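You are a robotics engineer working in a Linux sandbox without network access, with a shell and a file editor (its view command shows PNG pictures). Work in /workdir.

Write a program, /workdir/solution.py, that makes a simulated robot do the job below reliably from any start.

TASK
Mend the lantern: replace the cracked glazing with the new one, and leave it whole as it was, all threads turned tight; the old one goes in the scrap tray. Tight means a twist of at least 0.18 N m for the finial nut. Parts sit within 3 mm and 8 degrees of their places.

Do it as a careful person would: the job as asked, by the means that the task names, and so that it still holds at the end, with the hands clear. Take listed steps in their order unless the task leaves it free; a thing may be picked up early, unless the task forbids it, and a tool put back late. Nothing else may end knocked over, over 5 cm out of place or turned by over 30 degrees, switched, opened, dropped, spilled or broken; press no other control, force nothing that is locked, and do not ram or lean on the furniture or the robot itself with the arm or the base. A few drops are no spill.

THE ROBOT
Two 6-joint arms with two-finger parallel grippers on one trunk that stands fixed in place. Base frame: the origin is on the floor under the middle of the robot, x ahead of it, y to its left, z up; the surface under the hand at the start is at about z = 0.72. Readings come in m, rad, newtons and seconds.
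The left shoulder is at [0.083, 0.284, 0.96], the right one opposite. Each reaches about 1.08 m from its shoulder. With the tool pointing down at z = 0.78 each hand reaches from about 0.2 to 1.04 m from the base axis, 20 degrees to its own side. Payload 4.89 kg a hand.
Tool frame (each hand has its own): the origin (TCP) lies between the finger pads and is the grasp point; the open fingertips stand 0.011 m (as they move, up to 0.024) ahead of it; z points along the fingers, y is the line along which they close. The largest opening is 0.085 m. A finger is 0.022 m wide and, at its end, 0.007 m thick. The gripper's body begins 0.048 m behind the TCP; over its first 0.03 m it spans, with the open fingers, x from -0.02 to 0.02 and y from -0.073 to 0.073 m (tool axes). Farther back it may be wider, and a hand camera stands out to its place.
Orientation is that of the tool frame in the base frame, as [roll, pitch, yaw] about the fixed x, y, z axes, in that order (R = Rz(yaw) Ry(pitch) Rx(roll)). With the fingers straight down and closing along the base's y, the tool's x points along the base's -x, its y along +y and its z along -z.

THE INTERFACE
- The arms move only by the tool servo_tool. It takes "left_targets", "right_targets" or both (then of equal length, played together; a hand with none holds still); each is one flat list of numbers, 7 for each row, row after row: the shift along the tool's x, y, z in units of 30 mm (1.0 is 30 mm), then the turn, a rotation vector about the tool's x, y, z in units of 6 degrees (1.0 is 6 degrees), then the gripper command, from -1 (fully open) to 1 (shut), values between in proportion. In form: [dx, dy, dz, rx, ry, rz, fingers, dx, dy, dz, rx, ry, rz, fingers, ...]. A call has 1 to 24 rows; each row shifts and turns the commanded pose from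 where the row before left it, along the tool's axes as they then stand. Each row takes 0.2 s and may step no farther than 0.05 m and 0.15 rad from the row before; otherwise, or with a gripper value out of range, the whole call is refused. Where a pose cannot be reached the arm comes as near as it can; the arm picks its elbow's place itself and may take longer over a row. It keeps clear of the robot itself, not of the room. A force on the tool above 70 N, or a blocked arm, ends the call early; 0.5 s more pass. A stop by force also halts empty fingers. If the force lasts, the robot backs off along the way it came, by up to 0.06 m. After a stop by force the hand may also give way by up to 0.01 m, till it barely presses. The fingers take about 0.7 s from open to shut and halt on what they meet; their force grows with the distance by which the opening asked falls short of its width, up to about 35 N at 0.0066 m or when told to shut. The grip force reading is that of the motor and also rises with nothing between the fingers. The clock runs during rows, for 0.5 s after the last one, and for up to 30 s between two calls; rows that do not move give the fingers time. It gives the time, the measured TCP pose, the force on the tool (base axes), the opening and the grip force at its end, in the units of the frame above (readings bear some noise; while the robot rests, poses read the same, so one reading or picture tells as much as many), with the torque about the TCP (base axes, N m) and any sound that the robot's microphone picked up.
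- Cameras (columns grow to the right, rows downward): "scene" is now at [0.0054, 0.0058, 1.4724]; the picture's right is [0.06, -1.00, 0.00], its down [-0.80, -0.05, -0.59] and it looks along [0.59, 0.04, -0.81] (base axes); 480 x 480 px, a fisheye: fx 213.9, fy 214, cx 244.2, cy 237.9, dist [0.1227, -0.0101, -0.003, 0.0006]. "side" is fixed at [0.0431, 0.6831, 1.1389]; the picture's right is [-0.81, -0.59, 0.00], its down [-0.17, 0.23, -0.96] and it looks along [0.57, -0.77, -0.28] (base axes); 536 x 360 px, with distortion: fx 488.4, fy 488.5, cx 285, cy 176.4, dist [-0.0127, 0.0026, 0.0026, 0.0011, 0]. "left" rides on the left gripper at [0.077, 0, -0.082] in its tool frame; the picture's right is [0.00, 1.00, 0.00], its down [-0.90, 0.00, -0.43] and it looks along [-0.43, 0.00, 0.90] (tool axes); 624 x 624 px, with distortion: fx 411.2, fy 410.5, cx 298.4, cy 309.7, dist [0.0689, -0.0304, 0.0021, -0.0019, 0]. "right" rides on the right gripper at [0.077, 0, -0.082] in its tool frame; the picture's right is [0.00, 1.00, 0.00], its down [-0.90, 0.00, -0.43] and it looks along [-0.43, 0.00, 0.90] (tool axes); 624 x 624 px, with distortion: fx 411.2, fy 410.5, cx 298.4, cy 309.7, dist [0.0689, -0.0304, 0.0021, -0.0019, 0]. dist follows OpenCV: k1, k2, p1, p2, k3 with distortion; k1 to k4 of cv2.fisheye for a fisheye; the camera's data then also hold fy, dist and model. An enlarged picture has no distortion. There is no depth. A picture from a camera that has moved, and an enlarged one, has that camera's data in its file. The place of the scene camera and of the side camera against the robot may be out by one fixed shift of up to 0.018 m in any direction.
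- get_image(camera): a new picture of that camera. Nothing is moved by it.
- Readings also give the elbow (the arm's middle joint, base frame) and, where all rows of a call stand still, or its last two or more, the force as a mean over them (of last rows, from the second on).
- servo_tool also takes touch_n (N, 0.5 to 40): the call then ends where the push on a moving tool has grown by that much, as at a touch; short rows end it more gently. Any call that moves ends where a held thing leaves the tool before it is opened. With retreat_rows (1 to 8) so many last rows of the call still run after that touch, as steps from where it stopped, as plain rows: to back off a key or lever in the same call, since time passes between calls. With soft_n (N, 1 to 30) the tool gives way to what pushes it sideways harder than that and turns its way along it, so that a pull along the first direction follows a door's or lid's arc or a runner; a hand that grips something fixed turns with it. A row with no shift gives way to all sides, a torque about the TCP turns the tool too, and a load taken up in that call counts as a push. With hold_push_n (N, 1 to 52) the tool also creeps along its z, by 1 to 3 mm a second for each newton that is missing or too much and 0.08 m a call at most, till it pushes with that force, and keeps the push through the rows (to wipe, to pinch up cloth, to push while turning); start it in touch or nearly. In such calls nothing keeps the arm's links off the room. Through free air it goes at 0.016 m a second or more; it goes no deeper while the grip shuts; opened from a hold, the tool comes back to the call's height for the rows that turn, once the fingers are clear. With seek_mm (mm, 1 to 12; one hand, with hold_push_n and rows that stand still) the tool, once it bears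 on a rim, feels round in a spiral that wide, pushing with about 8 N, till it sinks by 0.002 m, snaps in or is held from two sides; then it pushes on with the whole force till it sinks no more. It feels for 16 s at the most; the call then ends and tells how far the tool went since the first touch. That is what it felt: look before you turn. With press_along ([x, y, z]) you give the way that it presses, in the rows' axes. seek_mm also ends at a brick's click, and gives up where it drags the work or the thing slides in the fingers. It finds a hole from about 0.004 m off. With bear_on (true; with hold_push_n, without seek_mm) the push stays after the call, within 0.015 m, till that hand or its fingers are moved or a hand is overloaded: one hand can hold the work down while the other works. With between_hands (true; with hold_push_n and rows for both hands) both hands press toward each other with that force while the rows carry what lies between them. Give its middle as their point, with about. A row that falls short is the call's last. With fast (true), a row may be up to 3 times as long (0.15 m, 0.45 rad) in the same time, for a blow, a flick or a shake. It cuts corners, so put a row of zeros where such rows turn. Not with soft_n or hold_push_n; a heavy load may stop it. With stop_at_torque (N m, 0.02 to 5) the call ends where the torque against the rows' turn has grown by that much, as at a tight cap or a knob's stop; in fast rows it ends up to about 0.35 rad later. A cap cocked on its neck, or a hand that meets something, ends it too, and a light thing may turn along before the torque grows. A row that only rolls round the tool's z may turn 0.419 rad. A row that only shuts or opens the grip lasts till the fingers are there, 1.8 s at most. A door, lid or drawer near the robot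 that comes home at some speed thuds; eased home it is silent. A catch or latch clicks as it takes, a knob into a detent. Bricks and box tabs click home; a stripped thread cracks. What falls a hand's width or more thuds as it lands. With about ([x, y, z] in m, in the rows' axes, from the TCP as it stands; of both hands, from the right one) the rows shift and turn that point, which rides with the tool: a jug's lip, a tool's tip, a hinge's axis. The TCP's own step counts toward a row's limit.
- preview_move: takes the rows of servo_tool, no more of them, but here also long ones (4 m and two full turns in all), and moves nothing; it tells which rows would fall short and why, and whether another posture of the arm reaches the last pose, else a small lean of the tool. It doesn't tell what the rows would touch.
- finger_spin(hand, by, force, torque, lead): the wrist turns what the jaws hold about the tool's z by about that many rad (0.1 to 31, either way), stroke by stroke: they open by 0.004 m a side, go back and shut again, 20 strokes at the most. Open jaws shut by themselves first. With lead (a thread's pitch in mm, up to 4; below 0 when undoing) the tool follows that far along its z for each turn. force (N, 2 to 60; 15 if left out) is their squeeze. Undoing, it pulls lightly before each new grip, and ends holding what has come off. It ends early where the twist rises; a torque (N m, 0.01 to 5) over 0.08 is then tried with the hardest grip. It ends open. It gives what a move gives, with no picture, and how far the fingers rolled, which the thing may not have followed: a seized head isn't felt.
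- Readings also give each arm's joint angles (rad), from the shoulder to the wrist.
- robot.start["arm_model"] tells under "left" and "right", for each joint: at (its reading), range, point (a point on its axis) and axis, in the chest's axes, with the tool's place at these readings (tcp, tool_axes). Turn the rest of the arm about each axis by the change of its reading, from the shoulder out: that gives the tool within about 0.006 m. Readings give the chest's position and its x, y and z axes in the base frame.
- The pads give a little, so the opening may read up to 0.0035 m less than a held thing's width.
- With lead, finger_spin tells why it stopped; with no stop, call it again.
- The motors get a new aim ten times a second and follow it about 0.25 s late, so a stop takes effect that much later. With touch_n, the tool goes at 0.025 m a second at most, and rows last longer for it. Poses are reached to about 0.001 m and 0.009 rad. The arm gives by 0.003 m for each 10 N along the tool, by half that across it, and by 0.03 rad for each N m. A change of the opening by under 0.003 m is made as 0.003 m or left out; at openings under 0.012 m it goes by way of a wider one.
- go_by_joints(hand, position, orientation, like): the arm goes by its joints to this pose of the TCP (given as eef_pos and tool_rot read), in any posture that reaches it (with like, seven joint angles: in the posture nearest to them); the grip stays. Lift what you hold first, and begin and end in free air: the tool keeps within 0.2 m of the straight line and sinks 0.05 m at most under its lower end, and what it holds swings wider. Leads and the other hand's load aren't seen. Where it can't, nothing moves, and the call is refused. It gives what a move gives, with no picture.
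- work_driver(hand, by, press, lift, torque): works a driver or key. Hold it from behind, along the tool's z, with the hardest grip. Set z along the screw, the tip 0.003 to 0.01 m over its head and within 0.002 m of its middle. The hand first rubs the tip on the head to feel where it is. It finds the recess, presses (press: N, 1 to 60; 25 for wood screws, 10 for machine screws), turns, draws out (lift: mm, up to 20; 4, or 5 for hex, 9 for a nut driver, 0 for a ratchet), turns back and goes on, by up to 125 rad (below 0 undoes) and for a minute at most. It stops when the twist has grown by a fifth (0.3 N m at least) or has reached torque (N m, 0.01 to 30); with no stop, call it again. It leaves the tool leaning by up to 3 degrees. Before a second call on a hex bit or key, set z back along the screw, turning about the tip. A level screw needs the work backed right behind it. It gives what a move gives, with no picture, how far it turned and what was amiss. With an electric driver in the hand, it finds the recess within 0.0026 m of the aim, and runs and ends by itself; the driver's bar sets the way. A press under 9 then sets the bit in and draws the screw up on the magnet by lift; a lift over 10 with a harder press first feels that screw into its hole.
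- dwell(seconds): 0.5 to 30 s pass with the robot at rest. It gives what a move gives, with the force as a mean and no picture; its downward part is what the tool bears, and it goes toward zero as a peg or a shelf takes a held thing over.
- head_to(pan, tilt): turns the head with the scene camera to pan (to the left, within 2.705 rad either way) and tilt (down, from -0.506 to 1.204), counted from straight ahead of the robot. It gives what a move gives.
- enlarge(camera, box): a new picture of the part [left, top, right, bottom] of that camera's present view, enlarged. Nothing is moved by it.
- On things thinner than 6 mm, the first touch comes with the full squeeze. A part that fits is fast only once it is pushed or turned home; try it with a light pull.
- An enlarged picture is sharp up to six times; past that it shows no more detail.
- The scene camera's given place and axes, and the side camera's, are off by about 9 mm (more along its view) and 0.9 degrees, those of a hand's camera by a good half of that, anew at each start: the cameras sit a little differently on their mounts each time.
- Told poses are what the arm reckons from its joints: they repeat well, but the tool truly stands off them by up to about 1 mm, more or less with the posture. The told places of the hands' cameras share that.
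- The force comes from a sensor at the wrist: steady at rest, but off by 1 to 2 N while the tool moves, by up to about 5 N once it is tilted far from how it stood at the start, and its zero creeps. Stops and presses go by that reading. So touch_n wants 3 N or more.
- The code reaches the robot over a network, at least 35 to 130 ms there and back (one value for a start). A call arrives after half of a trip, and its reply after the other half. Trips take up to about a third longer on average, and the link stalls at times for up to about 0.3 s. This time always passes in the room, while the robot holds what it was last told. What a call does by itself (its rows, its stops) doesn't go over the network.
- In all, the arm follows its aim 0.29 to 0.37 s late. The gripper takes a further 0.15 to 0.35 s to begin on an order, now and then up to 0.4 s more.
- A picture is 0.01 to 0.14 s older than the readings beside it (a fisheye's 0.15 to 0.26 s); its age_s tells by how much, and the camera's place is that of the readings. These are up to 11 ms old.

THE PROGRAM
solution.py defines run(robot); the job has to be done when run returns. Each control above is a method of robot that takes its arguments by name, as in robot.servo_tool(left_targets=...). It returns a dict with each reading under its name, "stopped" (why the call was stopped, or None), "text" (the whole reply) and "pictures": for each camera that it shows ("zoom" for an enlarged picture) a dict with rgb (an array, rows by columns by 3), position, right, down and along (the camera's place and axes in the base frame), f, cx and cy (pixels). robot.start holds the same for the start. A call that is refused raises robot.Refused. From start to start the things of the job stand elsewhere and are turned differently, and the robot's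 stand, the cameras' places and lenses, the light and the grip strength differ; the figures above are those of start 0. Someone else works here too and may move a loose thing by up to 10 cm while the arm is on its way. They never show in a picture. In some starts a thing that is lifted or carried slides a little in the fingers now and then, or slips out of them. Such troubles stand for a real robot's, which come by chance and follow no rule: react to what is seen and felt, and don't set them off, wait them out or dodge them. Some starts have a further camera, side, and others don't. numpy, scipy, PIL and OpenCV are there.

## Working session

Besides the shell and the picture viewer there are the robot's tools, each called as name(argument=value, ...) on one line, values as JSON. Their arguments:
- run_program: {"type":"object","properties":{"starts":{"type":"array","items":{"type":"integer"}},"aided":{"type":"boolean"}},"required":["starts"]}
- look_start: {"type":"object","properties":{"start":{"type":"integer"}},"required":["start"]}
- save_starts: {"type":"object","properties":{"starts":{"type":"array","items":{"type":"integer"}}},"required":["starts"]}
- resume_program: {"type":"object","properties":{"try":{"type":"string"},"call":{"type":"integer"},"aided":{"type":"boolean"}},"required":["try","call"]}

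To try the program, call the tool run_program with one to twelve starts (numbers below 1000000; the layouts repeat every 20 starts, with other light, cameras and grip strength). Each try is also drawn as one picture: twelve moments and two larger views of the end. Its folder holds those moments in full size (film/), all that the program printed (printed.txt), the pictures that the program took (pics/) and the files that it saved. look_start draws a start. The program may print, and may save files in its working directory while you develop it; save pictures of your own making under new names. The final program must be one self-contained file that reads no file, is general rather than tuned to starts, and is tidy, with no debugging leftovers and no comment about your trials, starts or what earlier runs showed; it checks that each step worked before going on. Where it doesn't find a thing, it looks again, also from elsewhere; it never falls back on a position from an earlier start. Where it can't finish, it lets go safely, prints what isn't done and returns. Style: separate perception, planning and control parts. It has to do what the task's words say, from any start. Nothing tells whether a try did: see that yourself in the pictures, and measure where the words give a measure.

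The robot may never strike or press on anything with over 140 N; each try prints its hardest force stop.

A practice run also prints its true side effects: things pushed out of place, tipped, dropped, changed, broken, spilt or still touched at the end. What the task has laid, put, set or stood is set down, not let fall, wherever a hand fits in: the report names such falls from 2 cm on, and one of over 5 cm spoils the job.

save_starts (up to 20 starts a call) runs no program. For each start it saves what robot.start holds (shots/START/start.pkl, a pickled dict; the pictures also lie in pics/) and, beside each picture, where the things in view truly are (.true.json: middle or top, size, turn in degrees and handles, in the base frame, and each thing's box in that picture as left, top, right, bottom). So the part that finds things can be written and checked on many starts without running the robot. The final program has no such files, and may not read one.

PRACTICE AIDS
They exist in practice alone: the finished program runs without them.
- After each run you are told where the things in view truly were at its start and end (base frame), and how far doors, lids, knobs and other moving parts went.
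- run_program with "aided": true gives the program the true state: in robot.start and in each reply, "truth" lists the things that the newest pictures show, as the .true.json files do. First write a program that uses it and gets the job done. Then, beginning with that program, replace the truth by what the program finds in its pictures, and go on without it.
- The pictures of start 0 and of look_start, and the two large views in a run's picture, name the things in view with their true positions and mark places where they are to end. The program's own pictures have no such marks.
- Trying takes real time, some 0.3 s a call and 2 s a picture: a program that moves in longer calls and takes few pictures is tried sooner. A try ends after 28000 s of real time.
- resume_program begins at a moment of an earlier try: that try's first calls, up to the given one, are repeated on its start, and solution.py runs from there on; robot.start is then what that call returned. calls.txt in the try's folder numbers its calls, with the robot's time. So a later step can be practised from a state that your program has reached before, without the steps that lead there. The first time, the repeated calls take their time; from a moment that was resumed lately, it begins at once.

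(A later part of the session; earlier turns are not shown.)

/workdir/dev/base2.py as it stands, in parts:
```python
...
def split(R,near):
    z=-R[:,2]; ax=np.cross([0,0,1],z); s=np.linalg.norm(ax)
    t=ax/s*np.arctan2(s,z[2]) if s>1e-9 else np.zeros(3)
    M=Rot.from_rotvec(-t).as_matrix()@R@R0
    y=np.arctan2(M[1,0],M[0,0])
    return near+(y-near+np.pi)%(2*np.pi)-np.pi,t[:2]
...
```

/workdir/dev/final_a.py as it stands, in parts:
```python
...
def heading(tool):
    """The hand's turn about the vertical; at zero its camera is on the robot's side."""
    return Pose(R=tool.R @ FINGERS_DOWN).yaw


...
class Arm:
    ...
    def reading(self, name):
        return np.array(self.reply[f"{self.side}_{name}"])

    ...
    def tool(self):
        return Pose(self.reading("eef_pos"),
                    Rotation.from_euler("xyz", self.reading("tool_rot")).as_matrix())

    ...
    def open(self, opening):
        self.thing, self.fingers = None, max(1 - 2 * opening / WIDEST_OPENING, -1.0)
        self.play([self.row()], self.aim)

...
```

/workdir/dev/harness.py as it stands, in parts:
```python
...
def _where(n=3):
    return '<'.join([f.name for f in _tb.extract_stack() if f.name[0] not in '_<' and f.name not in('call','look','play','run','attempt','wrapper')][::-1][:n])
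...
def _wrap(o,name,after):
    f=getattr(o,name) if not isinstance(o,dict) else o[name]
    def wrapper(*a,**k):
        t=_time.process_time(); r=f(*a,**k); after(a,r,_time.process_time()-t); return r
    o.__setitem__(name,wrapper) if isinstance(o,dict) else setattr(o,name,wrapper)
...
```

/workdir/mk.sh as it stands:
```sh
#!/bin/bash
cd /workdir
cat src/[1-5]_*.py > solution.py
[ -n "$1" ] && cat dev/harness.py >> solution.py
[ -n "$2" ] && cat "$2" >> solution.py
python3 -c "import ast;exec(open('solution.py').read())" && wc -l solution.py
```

run_program(starts=[414,415,416,417,418,419,420,421,422,423,424,425], aided=false)

```text
start 414: the program ran to its end; ended at 636 s after 490 calls; force stops 0; side effects: none; picture: runs/026_start414/film.png
truly, at the start (base frame, m): new glazing middle [0.727, 0.24, 0.757], turned 90.0 degrees; lantern roof middle [0.69, 0.05, 0.846], turned -90.0 degrees; finial nut middle [0.69, 0.05, 0.874], turned -90.0 degrees; cracked glazing middle [0.69, 0.05, 0.811], turned -90.0 degrees; lantern scrap top [0.69, -0.115, 0.733], turned -90.0 degrees; scrap tray middle [0.69, -0.115, 0.74], turned -90.0 degrees; lantern foot middle [0.69, 0.05, 0.799], turned -90.0 degrees
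truly, at the end (base frame, m): new glazing middle [0.688, 0.049, 0.811], turned 91.0 degrees; lantern roof middle [0.688, 0.049, 0.846], turned -89.0 degrees; finial nut middle [0.688, 0.049, 0.874], turned -23.0 degrees; cracked glazing middle [0.692, -0.115, 0.761], turned -90.0 degrees; lantern scrap top [0.69, -0.116, 0.733], turned -90.0 degrees
The lantern is mended; its nut stood a twist of 0.32 N m.

start 415: the program ran to its end; ended at 527 s after 406 calls; force stops 0; side effects: none; picture: runs/026_start415/film.png
truly, at the start (base frame, m): new glazing middle [0.625, 0.142, 0.757], turned -19.0 degrees; lantern roof middle [0.59, 0.0, 0.846], turned -90.0 degrees; finial nut middle [0.59, 0.0, 0.874], turned -90.0 degrees; cracked glazing middle [0.59, 0.0, 0.811], turned -90.0 degrees; lantern scrap top [0.59, -0.165, 0.733], turned -90.0 degrees; scrap tray middle [0.59, -0.165, 0.74], turned -90.0 degrees; lantern foot middle [0.59, 0.0, 0.799], turned -90.0 degrees; stern lantern board middle [0.64, 0.0, 0.724], turned -90.0 degrees
truly, at the end (base frame, m): new glazing middle [0.591, 0.0, 0.811], turned -30.0 degrees; lantern roof middle [0.59, 0.0, 0.846], turned -90.0 degrees; finial nut middle [0.59, 0.0, 0.874], turned -10.0 degrees; cracked glazing middle [0.592, -0.164, 0.761], turned -90.0 degrees; lantern scrap top [0.59, -0.165, 0.733], turned -90.0 degrees
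The lantern is mended; its nut stood a twist of 0.34 N m.

start 416: the program ran to its end; ended at 609 s after 487 calls; force stops 0; side effects: none; picture: runs/026_start416/film.png
truly, at the start (base frame, m): new glazing middle [0.588, 0.197, 0.757], turned -3.0 degrees; lantern roof middle [0.59, 0.0, 0.846], turned -90.0 degrees; finial nut middle [0.59, 0.0, 0.874], turned -90.0 degrees; cracked glazing middle [0.59, 0.0, 0.811], turned -90.0 degrees; lantern scrap top [0.59, -0.165, 0.733], turned -90.0 degrees; scrap tray middle [0.59, -0.165, 0.74], turned -90.0 degrees; stern lantern leaflet middle [0.897, -0.113, 0.853], turned -87.0 degrees; lantern foot middle [0.59, 0.0, 0.799], turned -90.0 degrees
truly, at the end (base frame, m): new glazing middle [0.59, 0.001, 0.811], turned -30.0 degrees; lantern roof middle [0.59, 0.001, 0.846], turned -90.0 degrees; finial nut middle [0.59, 0.001, 0.874], turned -8.0 degrees; cracked glazing middle [0.591, -0.165, 0.761], turned -90.0 degrees; lantern scrap top [0.59, -0.165, 0.733], turned -90.0 degrees
The lantern is mended; its nut stood a twist of 0.31 N m.

start 417: the program ran to its end; ended at 498 s after 402 calls; force stops 0; side effects: none; picture: runs/026_start417/film.png
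truly, at the start (base frame, m): new glazing middle [0.423, 0.191, 0.757], turned -131.0 degrees; lantern roof middle [0.49, 0.0, 0.846], turned -90.0 degrees; finial nut middle [0.49, 0.0, 0.874], turned -90.0 degrees; cracked glazing middle [0.49, 0.0, 0.811], turned -90.0 degrees; lantern scrap top [0.49, -0.165, 0.733], turned -90.0 degrees; lantern foot middle [0.49, 0.0, 0.799], turned -90.0 degrees; stern lantern leaflet middle [0.802, 0.107, 0.853], turned -85.0 degrees; scrap tray middle [0.49, -0.165, 0.74], turned -90.0 degrees; stern lantern board middle [0.54, 0.0, 0.724], turned -90.0 degrees
truly, at the end (base frame, m): new glazing middle [0.489, -0.001, 0.811], turned -150.0 degrees; lantern roof middle [0.489, -0.001, 0.846], turned -90.0 degrees; finial nut middle [0.49, -0.001, 0.874], turned -39.0 degrees; cracked glazing middle [0.491, -0.166, 0.761], turned -90.0 degrees; lantern scrap top [0.49, -0.165, 0.733], turned -90.0 degrees
The lantern is mended; its nut stood a twist of 0.34 N m.

start 418: the program ran to its end; ended at 541 s after 417 calls; force stops 0; side effects: none; picture: runs/026_start418/film.png
truly, at the start (base frame, m): new glazing middle [0.496, 0.066, 0.753], turned -106.0 degrees; lantern roof middle [0.59, -0.05, 0.846], turned -90.0 degrees; finial nut middle [0.59, -0.05, 0.874], turned -90.0 degrees; cracked glazing middle [0.59, -0.05, 0.811], turned -90.0 degrees; lantern scrap top [0.59, -0.215, 0.733], turned -90.0 degrees; scrap tray middle [0.59, -0.215, 0.74], turned -90.0 degrees; lantern foot middle [0.59, -0.05, 0.799], turned -90.0 degrees; stern lantern board middle [0.64, -0.05, 0.724], turned -90.0 degrees
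truly, at the end (base frame, m): new glazing middle [0.589, -0.05, 0.811], turned -90.0 degrees; lantern roof middle [0.589, -0.05, 0.846], turned -90.0 degrees; finial nut middle [0.589, -0.05, 0.874], turned -9.0 degrees; cracked glazing middle [0.593, -0.215, 0.761], turned -90.0 degrees; lantern scrap top [0.59, -0.215, 0.733], turned -90.0 degrees
The lantern is mended; its nut stood a twist of 0.30 N m.

start 419: the program ran to its end; ended at 508 s after 412 calls; force stops 0; side effects: none; picture: runs/026_start419/film.png
truly, at the start (base frame, m): new glazing middle [0.635, 0.084, 0.757], turned 136.0 degrees; lantern roof middle [0.59, -0.05, 0.846], turned -90.0 degrees; finial nut middle [0.59, -0.05, 0.874], turned -90.0 degrees; cracked glazing middle [0.59, -0.05, 0.811], turned -90.0 degrees; lantern scrap top [0.59, -0.215, 0.733], turned -90.0 degrees; scrap tray middle [0.59, -0.215, 0.74], turned -90.0 degrees; lantern foot middle [0.59, -0.05, 0.799], turned -90.0 degrees
truly, at the end (base frame, m): new glazing middle [0.59, -0.05, 0.811], turned 150.0 degrees; lantern roof middle [0.59, -0.051, 0.846], turned -90.0 degrees; finial nut middle [0.59, -0.051, 0.874], turned -9.0 degrees; cracked glazing middle [0.593, -0.215, 0.761], turned -90.0 degrees; lantern scrap top [0.59, -0.215, 0.733], turned -90.0 degrees
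The lantern is mended; its nut stood a twist of 0.30 N m.

start 420: the program ran to its end; ended at 543 s after 419 calls; force stops 0; side effects: none; picture: runs/026_start420/film.png
truly, at the start (base frame, m): new glazing middle [0.504, 0.278, 0.757], turned 34.0 degrees; lantern roof middle [0.49, 0.05, 0.846], turned -90.0 degrees; finial nut middle [0.49, 0.05, 0.874], turned -90.0 degrees; cracked glazing middle [0.49, 0.05, 0.811], turned -90.0 degrees; lantern scrap top [0.49, -0.115, 0.733], turned -90.0 degrees; scrap tray middle [0.49, -0.115, 0.74], turned -90.0 degrees; lantern foot middle [0.49, 0.05, 0.799], turned -90.0 degrees; stern lantern board middle [0.54, 0.05, 0.724], turned -90.0 degrees; stern lantern leaflet middle [0.818, 0.104, 0.853], turned -86.0 degrees
truly, at the end (base frame, m): new glazing middle [0.489, 0.047, 0.811], turned 26.0 degrees; lantern roof middle [0.489, 0.047, 0.846], turned -94.0 degrees; finial nut middle [0.489, 0.047, 0.874], turned -60.0 degrees; cracked glazing middle [0.492, -0.113, 0.761], turned -90.0 degrees; lantern scrap top [0.49, -0.115, 0.733], turned -90.0 degrees
The lantern is mended; its nut stood a twist of 0.33 N m.

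start 421: the program ran to its end; ended at 493 s after 400 calls; force stops 0; side effects: none; picture: runs/026_start421/film.png
truly, at the start (base frame, m): new glazing middle [0.601, 0.081, 0.757], turned -21.0 degrees; lantern roof middle [0.59, -0.05, 0.846], turned -90.0 degrees; finial nut middle [0.59, -0.05, 0.874], turned -90.0 degrees; cracked glazing middle [0.59, -0.05, 0.811], turned -90.0 degrees; lantern scrap top [0.59, -0.215, 0.733], turned -90.0 degrees; lantern foot middle [0.59, -0.05, 0.799], turned -90.0 degrees; stern lantern board middle [0.64, -0.05, 0.724], turned -90.0 degrees; scrap tray middle [0.59, -0.215, 0.74], turned -90.0 degrees; stern lantern leaflet middle [0.925, -0.003, 0.853], turned -91.0 degrees
truly, at the end (base frame, m): new glazing middle [0.59, -0.05, 0.811], turned -30.0 degrees; lantern roof middle [0.59, -0.05, 0.846], turned -90.0 degrees; finial nut middle [0.59, -0.051, 0.874], turned -12.0 degrees; cracked glazing middle [0.592, -0.215, 0.761], turned -90.0 degrees; lantern scrap top [0.59, -0.215, 0.733], turned -90.0 degrees
The lantern is mended; its nut stood a twist of 0.35 N m.

start 422: the program ran to its end; ended at 566 s after 482 calls; force stops 0; side effects: none; picture: runs/026_start422/film.png
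truly, at the start (base frame, m): new glazing middle [0.662, 0.174, 0.757], turned 166.0 degrees; lantern roof middle [0.64, -0.05, 0.846], turned -90.0 degrees; finial nut middle [0.64, -0.05, 0.874], turned -90.0 degrees; cracked glazing middle [0.64, -0.05, 0.811], turned -90.0 degrees; lantern scrap top [0.64, -0.215, 0.733], turned -90.0 degrees; scrap tray middle [0.64, -0.215, 0.74], turned -90.0 degrees; lantern foot middle [0.64, -0.05, 0.799], turned -90.0 degrees
truly, at the end (base frame, m): new glazing middle [0.64, -0.049, 0.811], turned 150.0 degrees; lantern roof middle [0.64, -0.048, 0.846], turned -90.0 degrees; finial nut middle [0.64, -0.049, 0.874], turned -10.0 degrees; cracked glazing middle [0.642, -0.214, 0.761], turned -90.0 degrees; lantern scrap top [0.64, -0.214, 0.733], turned -90.0 degrees
The lantern is mended; its nut stood a twist of 0.31 N m.

start 423: the program ran to its end; ended at 512 s after 415 calls; force stops 0; side effects: none; picture: runs/026_start423/film.png
truly, at the start (base frame, m): new glazing middle [0.555, 0.016, 0.757], turned 178.0 degrees; lantern roof middle [0.54, -0.1, 0.846], turned -90.0 degrees; finial nut middle [0.54, -0.1, 0.874], turned -90.0 degrees; cracked glazing middle [0.54, -0.1, 0.811], turned -90.0 degrees; lantern scrap top [0.54, -0.265, 0.733], turned -90.0 degrees; scrap tray middle [0.54, -0.265, 0.74], turned -90.0 degrees; lantern foot middle [0.54, -0.1, 0.799], turned -90.0 degrees; stern lantern board middle [0.59, -0.1, 0.724], turned -90.0 degrees
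truly, at the end (base frame, m): new glazing middle [0.54, -0.099, 0.811], turned 150.0 degrees; lantern roof middle [0.539, -0.099, 0.846], turned -90.0 degrees; finial nut middle [0.54, -0.099, 0.874], turned -10.0 degrees; cracked glazing middle [0.542, -0.264, 0.761], turned -90.0 degrees; lantern scrap top [0.54, -0.265, 0.733], turned -90.0 degrees; scrap tray middle [0.54, -0.265, 0.74], turned -90.0 degrees
The lantern is mended; its nut stood a twist of 0.31 N m.

start 424: the program ran to its end; ended at 571 s after 443 calls; force stops 0; side effects: none; picture: runs/026_start424/film.png
truly, at the start (base frame, m): new glazing middle [0.627, 0.238, 0.757], turned -107.0 degrees; lantern roof middle [0.64, 0.05, 0.846], turned -90.0 degrees; finial nut middle [0.64, 0.05, 0.874], turned -90.0 degrees; cracked glazing middle [0.64, 0.05, 0.811], turned -90.0 degrees; lantern scrap top [0.64, -0.115, 0.733], turned -90.0 degrees; scrap tray middle [0.64, -0.115, 0.74], turned -90.0 degrees; lantern foot middle [0.64, 0.05, 0.799], turned -90.0 degrees; stern lantern board middle [0.69, 0.05, 0.724], turned -90.0 degrees
truly, at the end (base frame, m): new glazing middle [0.64, 0.051, 0.811], turned -90.0 degrees; lantern roof middle [0.639, 0.051, 0.846], turned -90.0 degrees; finial nut middle [0.64, 0.051, 0.874], turned -9.0 degrees; cracked glazing middle [0.64, -0.114, 0.761], turned -90.0 degrees; lantern scrap top [0.64, -0.115, 0.733], turned -90.0 degrees
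The lantern is mended; its nut stood a twist of 0.33 N m.

start 425: the program ran to its end; ended at 593 s after 464 calls; force stops 0; side effects: none; picture: runs/026_start425/film.png
truly, at the start (base frame, m): new glazing middle [0.689, 0.259, 0.757], turned 131.0 degrees; lantern roof middle [0.69, 0.05, 0.846], turned -90.0 degrees; finial nut middle [0.69, 0.05, 0.874], turned -90.0 degrees; cracked glazing middle [0.69, 0.05, 0.811], turned -90.0 degrees; lantern scrap top [0.69, -0.115, 0.733], turned -90.0 degrees; scrap tray middle [0.69, -0.115, 0.74], turned -90.0 degrees; lantern foot middle [0.69, 0.05, 0.799], turned -90.0 degrees; stern lantern board middle [0.74, 0.05, 0.724], turned -90.0 degrees
truly, at the end (base frame, m): new glazing middle [0.689, 0.052, 0.811], turned 150.0 degrees; lantern roof middle [0.689, 0.052, 0.846], turned -90.0 degrees; finial nut middle [0.689, 0.051, 0.874], turned -9.0 degrees; cracked glazing middle [0.69, -0.115, 0.761], turned -90.0 degrees; lantern scrap top [0.69, -0.114, 0.733], turned -90.0 degrees
The lantern is mended; its nut stood a twist of 0.32 N m.
```

```bash
cd /workdir; md5sum solution.py dev/final_a.py; python3 - <<'E'
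import glob, cv2, numpy as np
fs=sorted(glob.glob('runs/026_start420/pics/*.png'), key=lambda f:int(f.split('/')[-1].split('_')[0]))
print(len(fs),[f.split('/')[-1] for f in fs[:22]],[f.split('/')[-1] for f in fs[-6:]])
E
grep -n "" runs/026_start420/calls.txt | sed -n '1,3p;55,75p' | cut -c1-160
```

```text
bfca5a8d6ccb79a1cbce61f438c6e01c  solution.py
bfca5a8d6ccb79a1cbce61f438c6e01c  dev/final_a.py
91 ['000_scene.png', '000_left.png', '000_right.png', '000_side.png', '001_right.png', '002_left.png', '015_zoom.png', '018_zoom.png', '023_zoom.png', '024_zoom.png', '025_zoom.png', '030_zoom.png', '037_zoom.png', '044_zoom.png', '050_zoom.png', '053_zoom.png', '056_zoom.png', '060_zoom.png', '064_zoom.png', '069_zoom.png', '070_zoom.png', '074_zoom.png'] ['387_zoom.png', '449_zoom.png', '450_zoom.png', '455_zoom.png', '458_zoom.png', '461_zoom.png']
1:1 0.1 s get_image
2:2 0.3 s get_image
3:3 0.4 s preview_move
55:55 55.4 s servo_tool
56:56 55.5 s enlarge
57:57 55.6 s preview_move
58:58 55.8 s preview_move
59:59 56.9 s servo_tool
60:60 57.0 s enlarge
61:61 57.1 s enlarge
62:62 59.2 s servo_tool
63:63 59.4 s preview_move
64:64 60.9 s servo_tool
65:65 61.0 s enlarge
66:66 61.5 s preview_move
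67:67 61.6 s preview_move
68:68 62.5 s servo_tool
69:69 62.6 s preview_move
70:70 63.8 s servo_tool
71:71 65.1 s servo_tool
72:72 65.2 s enlarge
73:73 67.9 s servo_tool
74:74 68.0 s enlarge
75:75 69.0 s servo_tool
```

View /workdir/runs/026_start420/film.png

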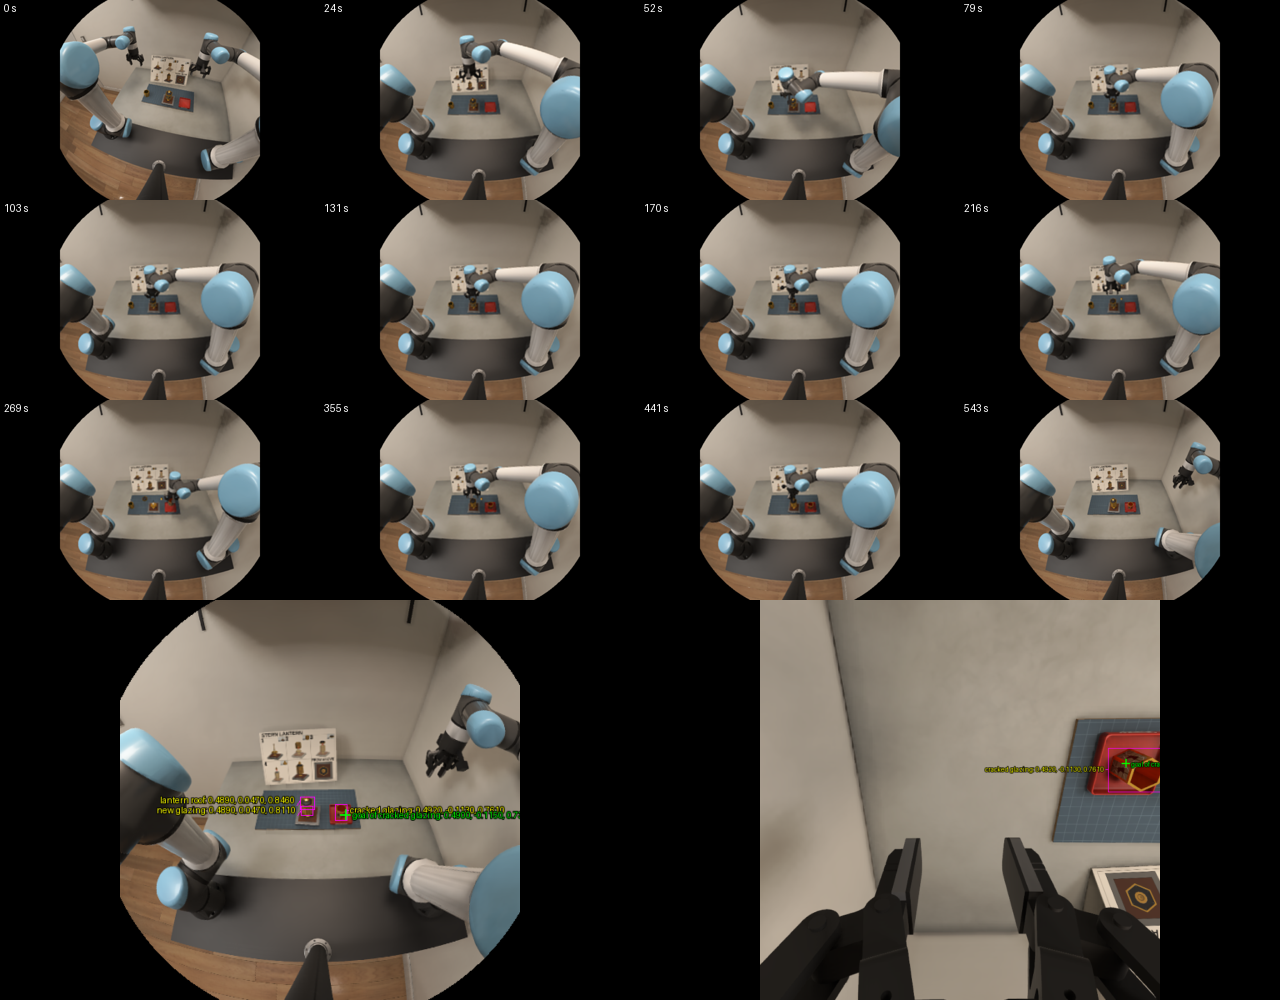

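```bash
cd /workdir; python3 - <<'E'
import glob, cv2, numpy as np
fs=sorted(glob.glob('runs/026_start420/pics/*zoom.png'), key=lambda f:int(f.split('/')[-1].split('_')[0]))
pick=[fs[i] for i in (15,22,29,-1)]
tiles=[]
for f in pick:
    im=cv2.resize(cv2.imread(f),(450,450),interpolation=cv2.INTER_AREA)
    cv2.putText(im,f.split('/')[-1],(5,22),0,0.7,(0,255,255),2); tiles.append(im)
cv2.imwrite('v/cmp420.png',np.hstack(tiles))
E
```

```text
(no output)
```

View /workdir/v/cmp420.png

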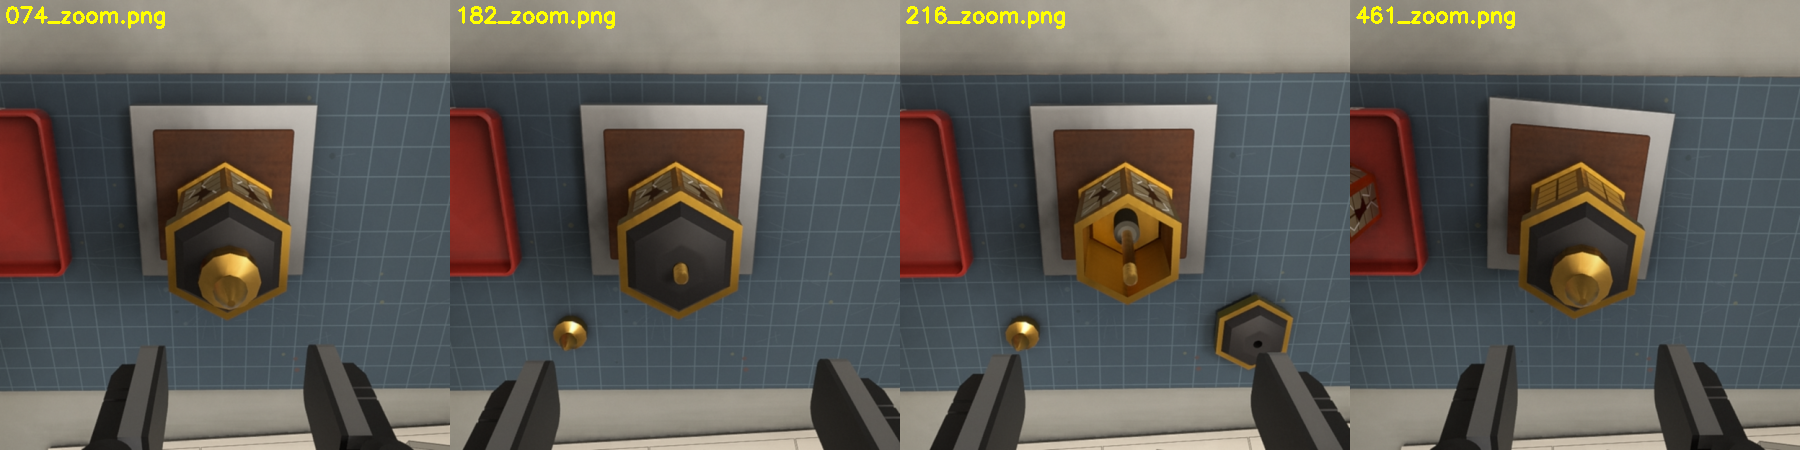

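```bash
cd /workdir; cat > dev/nutlog.py <<'E'

# ---- log of the nut strokes ----
def _foot():
    t=_S['spy'].T.get('lantern foot') or {}
    return {k:v for k,v in t.items() if k in('centre','turn','yaw','turned')}
def _nutlog(name):
    def after(a,r,t):
        arm=a[0]; w=_where(3)
        if any(k in w for k in('undo','run_down','tighten','grip_for')):
            print(f"N c{_S['n']} {name}<{w[:22]:22} tool {arm.tool.p*1000} aim {arm.aim.p*1000} head {np.degrees(heading(arm.tool)):.0f} F{arm.reading('wrist_force')} T{arm.reading('torque')[2]:.2f} w{arm.opening*1000:.1f} {'STOP' if r is True and name=='roll' else ''}")
    _wrap(Arm,name,after)
for _n in('roll','shut'): _nutlog(_n)
E
./mk.sh dev dev/nutlog.py
```

```text
1798 solution.py
```

run_program(starts=[420,413,407], aided=true)

```text
start 420: the program ran to its end; ended at 539 s after 419 calls; force stops 0; side effects: none; picture: runs/027_start420/film.png
truly, at the start (base frame, m): new glazing middle [0.504, 0.278, 0.757], turned 34.0 degrees; lantern roof middle [0.49, 0.05, 0.846], turned -90.0 degrees; finial nut middle [0.49, 0.05, 0.874], turned -90.0 degrees; cracked glazing middle [0.49, 0.05, 0.811], turned -90.0 degrees; lantern scrap top [0.49, -0.115, 0.733], turned -90.0 degrees; scrap tray middle [0.49, -0.115, 0.74], turned -90.0 degrees; lantern foot middle [0.49, 0.05, 0.799], turned -90.0 degrees; stern lantern board middle [0.54, 0.05, 0.724], turned -90.0 degrees; stern lantern leaflet middle [0.818, 0.104, 0.853], turned -86.0 degrees
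truly, at the end (base frame, m): new glazing middle [0.489, 0.049, 0.811], turned 30.0 degrees; lantern roof middle [0.489, 0.05, 0.846], turned -89.0 degrees; finial nut middle [0.489, 0.05, 0.874], turned -39.0 degrees; cracked glazing middle [0.491, -0.114, 0.761], turned -90.0 degrees; lantern scrap top [0.49, -0.115, 0.733], turned -90.0 degrees
The lantern is mended; its nut stood a twist of 0.32 N m.

start 413: the program ran to its end; ended at 520 s after 461 calls; force stops 0; side effects: none; picture: runs/027_start413/film.png
truly, at the start (base frame, m): new glazing middle [0.558, 0.121, 0.757], turned -152.0 degrees; lantern roof middle [0.54, 0.0, 0.846], turned -90.0 degrees; finial nut middle [0.54, 0.0, 0.874], turned -90.0 degrees; cracked glazing middle [0.54, 0.0, 0.811], turned -90.0 degrees; lantern scrap top [0.54, -0.165, 0.733], turned -90.0 degrees; scrap tray middle [0.54, -0.165, 0.74], turned -90.0 degrees
truly, at the end (base frame, m): new glazing middle [0.539, -0.001, 0.811], turned -150.0 degrees; lantern roof middle [0.539, -0.001, 0.846], turned -90.0 degrees; finial nut middle [0.539, -0.001, 0.874], turned -9.0 degrees; cracked glazing middle [0.541, -0.165, 0.761], turned -90.0 degrees; lantern scrap top [0.54, -0.165, 0.733], turned -90.0 degrees
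The lantern is mended; its nut stood a twist of 0.32 N m.

start 407: the program ran to its end; ended at 583 s after 465 calls; force stops 0; side effects: none; picture: runs/027_start407/film.png
truly, at the start (base frame, m): new glazing middle [0.523, 0.047, 0.757], turned 160.0 degrees; lantern roof middle [0.49, -0.1, 0.846], turned -90.0 degrees; finial nut middle [0.49, -0.1, 0.874], turned -90.0 degrees; cracked glazing middle [0.49, -0.1, 0.811], turned -90.0 degrees; lantern scrap top [0.49, -0.265, 0.733], turned -90.0 degrees; stern lantern leaflet middle [0.808, -0.024, 0.853], turned -91.0 degrees; scrap tray middle [0.49, -0.265, 0.74], turned -90.0 degrees; stern lantern board middle [0.54, -0.1, 0.724], turned -90.0 degrees; lantern foot middle [0.49, -0.1, 0.799], turned -90.0 degrees
truly, at the end (base frame, m): new glazing middle [0.491, -0.099, 0.811], turned 150.0 degrees; lantern roof middle [0.49, -0.099, 0.846], turned -90.0 degrees; finial nut middle [0.49, -0.099, 0.874], turned -10.0 degrees; cracked glazing middle [0.492, -0.264, 0.761], turned -90.0 degrees; lantern scrap top [0.49, -0.264, 0.733], turned -90.0 degrees; scrap tray middle [0.49, -0.264, 0.74], turned -90.0 degrees
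The lantern is mended; its nut stood a twist of 0.32 N m.
```

```bash
cd /workdir; for s in 420 413; do echo == $s; grep "^N" runs/027_start$s/out.txt | grep -v "roll<roll<wind\|wind_to" | cut -c1-150 | tail -32; done
```

```text
== 420
N c101 shut<after<grip_for_stroke< tool [489.9  49.3 888.6] aim [488.9  48.9 888.8] head -105 F[ 0.7  0.3 -0.1] T0.01 w25.2 
N c103 roll<after<undo<pick        tool [489.7  49.3 889.5] aim [488.9  48.9 889.2] head -165 F[-0.1 -0.4  2.1] T-0.01 w25.2 
N c107 shut<after<grip_for_stroke< tool [490.   49.3 889.3] aim [488.9  48.9 889.7] head -105 F[0.4 0.  0. ] T0.01 w25.2 
N c109 roll<after<undo<pick        tool [489.8  49.4 890.4] aim [488.9  48.9 890.1] head -165 F[ 0.   0.3 -0.4] T-0.02 w25.2 
N c117 shut<after<grip_for_stroke< tool [489.9  48.9 890.3] aim [488.9  48.9 890.5] head -105 F[-1.   0.2 -0.2] T0.02 w25.2 
N c119 roll<after<undo<pick        tool [489.7  49.4 891.2] aim [488.9  48.9 890.9] head -165 F[-0.3 -0.3  2.3] T-0.03 w25.2 
N c127 shut<after<grip_for_stroke< tool [489.9  49.2 891.2] aim [488.9  48.9 891.3] head -105 F[ 0.8 -0.4 -0.5] T0.00 w25.2 
N c129 roll<after<undo<pick        tool [489.9  49.3 891.4] aim [488.9  48.9 891.7] head -165 F[ 0.1 -0.2 -0.1] T0.00 w25.2 
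N c347 shut<after<grip_for_stroke< tool [488.8  48.9 891.3] aim [488.8  48.8 891.1] head 179 F[ 0.4 -0.6 -0.1] T0.02 w25.2 
N c349 roll<after<run_down<fasten  tool [489.   48.1 890.4] aim [488.8  48.8 890.3] head -121 F[ 3.2 -1.9  0.2] T0.05 w25.2 
N c352 shut<after<grip_for_stroke< tool [488.8  49.3 890.7] aim [488.8  48.8 890.3] head 179 F[ 0.7 -0.2 -0.6] T0.02 w25.2 
N c354 roll<after<run_down<fasten  tool [489.1  48.4 889.9] aim [488.8  48.8 889.5] head -121 F[ 3.5 -1.9  0.1] T0.03 w25.2 
N c357 shut<after<grip_for_stroke< tool [488.5  49.  889.3] aim [488.8  48.8 889.5] head 179 F[ 0.5 -1.4 -0.1] T0.01 w25.2 
N c359 roll<after<run_down<fasten  tool [488.8  48.6 888.7] aim [488.8  48.8 888.6] head -121 F[ 0.7 -2.8  0. ] T0.03 w25.2 
N c362 shut<after<grip_for_stroke< tool [488.8  49.3 889.1] aim [488.8  48.8 888.6] head 179 F[ 0.7 -1.6 -0.5] T0.04 w25.2 
N c364 roll<after<run_down<fasten  tool [489.   48.6 888.2] aim [488.8  48.8 887.8] head -121 F[ 0.6 -2.7  1. ] T0.03 w25.2 
N c367 shut<after<grip_for_stroke< tool [488.6  49.2 888.5] aim [488.8  48.8 887.8] head 179 F[-0.3 -1.2  0. ] T0.01 w25.2 
N c369 roll<after<run_down<fasten  tool [488.8  48.5 887.4] aim [488.8  48.8 887. ] head -121 F[ 0.6 -2.3  0.8] T0.03 w25.2 
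N c372 shut<after<grip_for_stroke< tool [488.8  49.2 887.5] aim [488.8  48.8 887. ] head 179 F[ 0.4 -1.5 -0.2] T0.04 w25.2 
N c376 roll<after<run_down<fasten  tool [488.9  48.7 886.5] aim [488.8  48.8 886.1] head -120 F[ 0.5 -0.2 -0.4] T0.05 w25.2 
N c379 shut<after<grip_for_stroke< tool [489.   49.2 886.6] aim [488.8  48.8 886.1] head 180 F[ 0.4 -0.2 -0.3] T0.03 w25.2 
N c383 roll<after<run_down<fasten  tool [488.5  49.1 885.7] aim [488.8  48.8 885.3] head -120 F[ 0.8  0.5 -0.2] T0.02 w25.2 
N c386 shut<after<grip_for_stroke< tool [488.6  49.1 885.9] aim [488.8  48.8 885.3] head 180 F[ 0.6  0.4 -0.4] T-0.02 w25.2 
N c388 roll<after<run_down<fasten  tool [488.6  49.3 885.8] aim [488.6  49.3 885.8] head 143 F[0.7 0.5 0.1] T-0.09 w25.2 STOP
N c394 shut<after<tighten<fasten   tool [488.6  49.3 885.9] aim [488.6  49.3 885.8] head 144 F[ 0.5  0.1 -0.2] T0.00 w25.2 
N c395 roll<after<tighten<fasten   tool [488.6  49.3 885.9] aim [488.6  49.3 885.8] head 141 F[ 0.   0.3 -0.1] T0.11 w25.2 
N c396 roll<after<tighten<fasten   tool [488.6  49.3 885.9] aim [488.6  49.3 885.8] head 138 F[ 0.4  0.2 -0.5] T0.15 w25.2 
N c397 roll<after<tighten<fasten   tool [488.6  49.3 885.8] aim [488.6  49.3 885.8] head 135 F[ 0.5  0.2 -0.3] T0.15 w25.2 
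N c398 roll<after<tighten<fasten   tool [488.6  49.3 885.8] aim [488.6  49.3 885.8] head 133 F[ 0.6 -0.1  0. ] T0.19 w25.2 
N c399 roll<after<tighten<fasten   tool [488.6  49.4 885.8] aim [488.6  49.3 885.8] head 130 F[ 0.4 -0.2  0. ] T0.27 w25.2 
N c400 roll<after<tighten<fasten   tool [488.6  49.4 885.8] aim [488.6  49.3 885.8] head 127 F[ 0.1  0.2 -0.5] T0.31 w25.2 
N c401 roll<after<tighten<fasten   tool [488.6  49.4 885.8] aim [488.6  49.3 885.8] head 124 F[ 0.9  0.3 -0.1] T0.32 w25.2 
== 413
N c108 shut<after<grip_for_stroke< tool [538.8  -0.3 889.5] aim [538.2   0.2 889.5] head -135 F[-0.2 -0.2  0.2] T0.00 w25.2 
N c110 roll<after<undo<pick        tool [538.6   0.3 890.1] aim [538.2   0.2 889.9] head 165 F[-2.9  2.7  0.9] T-0.02 w25.2 
N c114 shut<after<grip_for_stroke< tool [538.9  -0.2 890. ] aim [538.2   0.2 890.3] head -135 F[-0.8  0.4  0.2] T0.00 w25.2 
N c116 roll<after<undo<pick        tool [538.9   0.2 890.8] aim [538.2   0.2 890.7] head 165 F[0.7 3.  0. ] T-0.03 w25.2 
N c120 shut<after<grip_for_stroke< tool [539.1  -0.  890.9] aim [538.2   0.2 891.2] head -135 F[ 0.5 -1.1  0. ] T-0.02 w25.2 
N c122 roll<after<undo<pick        tool [539.    0.  891.9] aim [538.2   0.2 891.6] head 165 F[-0.8 -0.3  0.4] T-0.01 w25.2 
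N c130 shut<after<grip_for_stroke< tool [539.   -0.4 891.8] aim [538.2   0.2 892. ] head -135 F[-0.4  0.1 -0.2] T-0.01 w25.2 
N c132 roll<after<undo<pick        tool [539.2  -0.1 892. ] aim [538.2   0.2 892.4] head 165 F[-0.1 -0.5  0.2] T0.00 w25.2 
N c390 shut<after<grip_for_stroke< tool [538.3  -0.1 892.2] aim [538.3  -0.8 891.9] head -179 F[0.  2.  0.1] T0.00 w25.2 
N c392 roll<after<run_down<fasten  tool [538.5  -1.  891.5] aim [538.3  -0.8 891. ] head -119 F[ 1.9 -2.1  0. ] T0.03 w25.2 
N c395 shut<after<grip_for_stroke< tool [538.6  -0.4 890.9] aim [538.3  -0.8 891. ] head -179 F[-0.4  0.1  0. ] T0.00 w25.2 
N c397 roll<after<run_down<fasten  tool [538.8  -0.6 890.1] aim [538.3  -0.8 890.2] head -120 F[ 3.2  0.3 -0.2] T0.01 w25.2 
N c400 shut<after<grip_for_stroke< tool [538.3  -0.2 890.3] aim [538.3  -0.8 890.2] head -179 F[0.  1.1 0.1] T-0.02 w25.2 
N c402 roll<after<run_down<fasten  tool [538.8  -0.9 889.7] aim [538.3  -0.8 889.4] head -119 F[ 0.1 -0.2  0.5] T0.01 w25.2 
N c405 shut<after<grip_for_stroke< tool [538.4  -0.5 889.4] aim [538.3  -0.8 889.4] head -179 F[0.2 1.5 0.3] T0.00 w25.2 
N c407 roll<after<run_down<fasten  tool [538.5  -1.1 888.8] aim [538.3  -0.8 888.5] head -119 F[-0.1 -0.1  0.1] T0.02 w25.2 
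N c410 shut<after<grip_for_stroke< tool [538.3  -0.6 889. ] aim [538.3  -0.8 888.5] head -179 F[-0.1  1.9 -0.1] T-0.03 w25.2 
N c412 roll<after<run_down<fasten  tool [538.8  -0.7 888.1] aim [538.3  -0.8 887.7] head -119 F[-0.1 -0.4  0.2] T0.02 w25.2 
N c415 shut<after<grip_for_stroke< tool [538.8  -0.4 888.3] aim [538.3  -0.8 887.7] head -179 F[-0.4  1.7  0. ] T-0.01 w25.2 
N c419 roll<after<run_down<fasten  tool [538.5  -0.8 887.3] aim [538.3  -0.8 886.9] head -119 F[ 0.  -0.4  0. ] T0.00 w25.2 
N c422 shut<after<grip_for_stroke< tool [538.4  -0.6 887.1] aim [538.3  -0.8 886.9] head -179 F[ 0.1 -1.4  0.1] T-0.03 w25.2 
N c426 roll<after<run_down<fasten  tool [538.7  -0.8 886.5] aim [538.3  -0.8 886. ] head -119 F[-0.3 -0.3  0.3] T0.03 w25.2 
N c429 shut<after<grip_for_stroke< tool [538.6  -0.6 886.8] aim [538.3  -0.8 886. ] head -179 F[ 0.  -0.7  0.2] T-0.01 w25.2 
N c431 roll<after<run_down<fasten  tool [538.7  -0.6 886.7] aim [538.7  -0.6 886.7] head 143 F[-0.3 -0.8  0.7] T-0.10 w25.2 STOP
N c437 shut<after<tighten<fasten   tool [538.7  -0.6 886.7] aim [538.7  -0.6 886.7] head 143 F[-0.4 -0.3 -0.2] T0.00 w25.2 
N c438 roll<after<tighten<fasten   tool [538.7  -0.6 886.7] aim [538.7  -0.6 886.7] head 140 F[ 0.1 -0.4 -0.3] T0.11 w25.2 
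N c439 roll<after<tighten<fasten   tool [538.7  -0.6 886.7] aim [538.7  -0.6 886.7] head 138 F[ 0.  -0.2  0.2] T0.17 w25.2 
N c440 roll<after<tighten<fasten   tool [538.7  -0.6 886.7] aim [538.7  -0.6 886.7] head 135 F[ 0.3 -0.4 -0.1] T0.20 w25.2 
N c441 roll<after<tighten<fasten   tool [538.7  -0.5 886.7] aim [538.7  -0.6 886.7] head 132 F[-0.1 -0.3 -0.2] T0.22 w25.2 
N c442 roll<after<tighten<fasten   tool [538.6  -0.5 886.7] aim [538.7  -0.6 886.7] head 129 F[-0.3 -0.7  0.4] T0.25 w25.2 
N c443 roll<after<tighten<fasten   tool [538.6  -0.4 886.7] aim [538.7  -0.6 886.7] head 126 F[ 0.1 -0.3  0. ] T0.28 w25.2 
N c444 roll<after<tighten<fasten   tool [538.6  -0.3 886.7] aim [538.7  -0.6 886.7] head 124 F[-0.5 -0.8  0.2] T0.35 w25.2 
```

```bash
cd /workdir; tail -75 runs/026_start420/calls.txt | tr '\n' ';' | sed 's/servo_tool/S/g'; echo; echo; python3 - <<'E'
import glob
# number of small tightening rolls per run (servo calls between the four dwells and the next enlarge)
for d in sorted(glob.glob('runs/02[3-7]_*')):
    L=[l.split()[-1] if 'dwell' not in l else 'dwell' for l in open(d+'/calls.txt')]
    L=[('dwell' if 'dwell' in l else 'enlarge' if 'enlarge' in l else 'servo' if 'servo' in l else 'x') for l in open(d+'/calls.txt')]
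    i=max(k for k in range(len(L)-3) if L[k:k+4]==['dwell']*4)+4
    j=L.index('enlarge',i)
    print(d[5:].replace('_start',':'),j-i-3,end=' | ')
E
```

```text
345 402.5 s enlarge;346 405.3 s S;347 405.4 s enlarge;348 406.5 s S;349 408.8 s S;350 410.3 s S;351 411.4 s S;352 415.6 s S;353 417.3 s S;354 420.6 s S;355 422.8 s S;356 423.9 s S;357 429.2 s S;358 431.2 s S;359 434.6 s S;360 436.0 s S;361 437.1 s S;362 440.8 s S;363 442.6 s S;364 445.9 s S;365 448.0 s S;366 449.2 s S;367 453.7 s S;368 455.4 s S;369 458.8 s S;370 460.1 s S;371 461.2 s S;372 465.4 s S;373 466.7 s S;374 470.0 s S;375 472.0 s S;376 473.1 s S;377 477.2 s S;378 478.6 s S;379 482.0 s S;380 483.9 s S;381 485.1 s S;382 491.4 s S;383 496.9 s S;384 498.7 s S;385 500.0 s S;386 503.3 s S;387 505.5 s S;388 506.6 s S;389 509.7 s S;390 511.0 s S;391 512.2 s dwell;392 513.3 s dwell;393 514.4 s dwell;394 515.5 s dwell;395 517.5 s S;396 518.6 s S;397 519.7 s S;398 520.9 s S;399 522.0 s S;400 523.1 s S;401 524.2 s S;402 525.6 s S;403 527.5 s S;404 527.6 s enlarge;405 528.1 s enlarge;406 528.4 s preview_move;407 529.7 s S;408 529.8 s preview_move;409 533.4 s S;410 533.5 s enlarge;411 533.6 s preview_move;412 534.8 s S;413 534.9 s enlarge;414 535.3 s preview_move;415 537.2 s S;416 537.3 s enlarge;417 537.9 s preview_move;418 541.4 s S;419 542.6 s S;

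023:300 7 | 023:301 6 | 023:302 6 | 023:303 7 | 023:304 7 | 023:305 6 | 023:306 6 | 023:307 6 | 023:308 7 | 023:309 6 | 023:310 5 | 023:311 6 | 024:312 6 | 024:313 6 | 024:314 6 | 024:315 6 | 024:316 6 | 024:317 6 | 024:318 5 | 024:319 6 | 024:320 5 | 024:321 6 | 024:322 6 | 024:323 6 | 025:404 5 | 025:405 6 | 025:406 5 | 025:407 6 | 025:408 7 | 025:409 6 | 025:410 6 | 025:411 5 | 025:412 5 | 025:413 6 | 026:414 6 | 026:415 7 | 026:416 5 | 026:417 6 | 026:418 6 | 026:419 5 | 026:420 6 | 026:421 7 | 026:422 7 | 026:423 6 | 026:424 7 | 026:425 7 | 027:407 6 | 027:413 7 | 027:420 7 | 
```

```bash
cd /workdir; python3 - <<'E'
import glob, cv2, numpy as np
fs=sorted(glob.glob('runs/026_start420/pics/*zoom.png'), key=lambda f:int(f.split('/')[-1].split('_')[0]))
idx=[43,47,50,56,60,63,69,73,75,78,79,80]
idx=[i+(len(fs)-84 if i>43 else 0) for i in idx]
tiles=[]
for i in idx:
    f=fs[i]; im=cv2.resize(cv2.imread(f),(300,300),interpolation=cv2.INTER_AREA)
    cv2.putText(im,f"{i} {f.split('/')[-1][:3]}",(5,22),0,0.7,(0,255,255),2); tiles.append(im)
print(len(fs))
cv2.imwrite('v/cmp420.png',np.vstack([np.hstack(tiles[:6]),np.hstack(tiles[6:])]))
E
grep -c . runs/026_start420/calls.txt; sed -n '255,345p' runs/026_start420/calls.txt | tr '\n' ';' | sed 's/servo_tool/S/g; s/preview_move/P/g; s/enlarge/E/g; s/ s / /g'
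```

```text
85
419
255 320.1 S;256 320.3 P;257 322.0 S;258 322.1 E;259 322.5 P;260 322.6 P;261 323.6 S;262 323.7 P;263 324.8 S;264 327.4 S;265 327.5 E;266 330.5 S;267 330.6 E;268 333.0 S;269 335.9 S;270 336.1 P;271 338.4 S;272 338.5 E;273 338.9 P;274 339.0 P;275 339.1 P;276 340.3 S;277 340.4 P;278 342.8 S;279 342.9 E;280 343.3 E;281 345.1 S;282 345.2 E;283 345.6 E;284 346.9 S;285 347.1 E;286 351.6 S;287 351.7 E;288 353.2 S;289 354.8 S;290 354.9 E;291 355.2 E;292 355.7 E;293 357.3 S;294 357.4 P;295 358.9 S;296 359.1 P;297 360.8 S;298 360.9 E;299 361.2 P;300 361.4 P;301 362.3 S;302 362.4 P;303 363.5 S;304 366.1 S;305 366.2 E;306 369.1 S;307 369.2 E;308 370.7 S;309 372.6 S;310 372.7 P;311 375.0 S;312 375.2 E;313 375.5 P;314 375.6 P;315 375.7 P;316 376.8 S;317 377.0 P;318 379.1 S;319 379.2 E;320 379.7 E;321 381.0 S;322 381.1 E;323 381.6 E;324 382.8 S;325 382.9 E;326 385.1 S;327 385.2 E;328 391.2 S;329 391.4 E;330 393.2 S;331 394.7 S;332 394.9 E;333 395.9 S;334 396.1 P;335 397.2 S;336 397.3 P;337 398.4 S;338 398.5 E;339 398.9 P;340 399.0 P;341 400.0 S;342 400.1 P;343 401.2 S;344 402.3 S;345 402.5 E;
```

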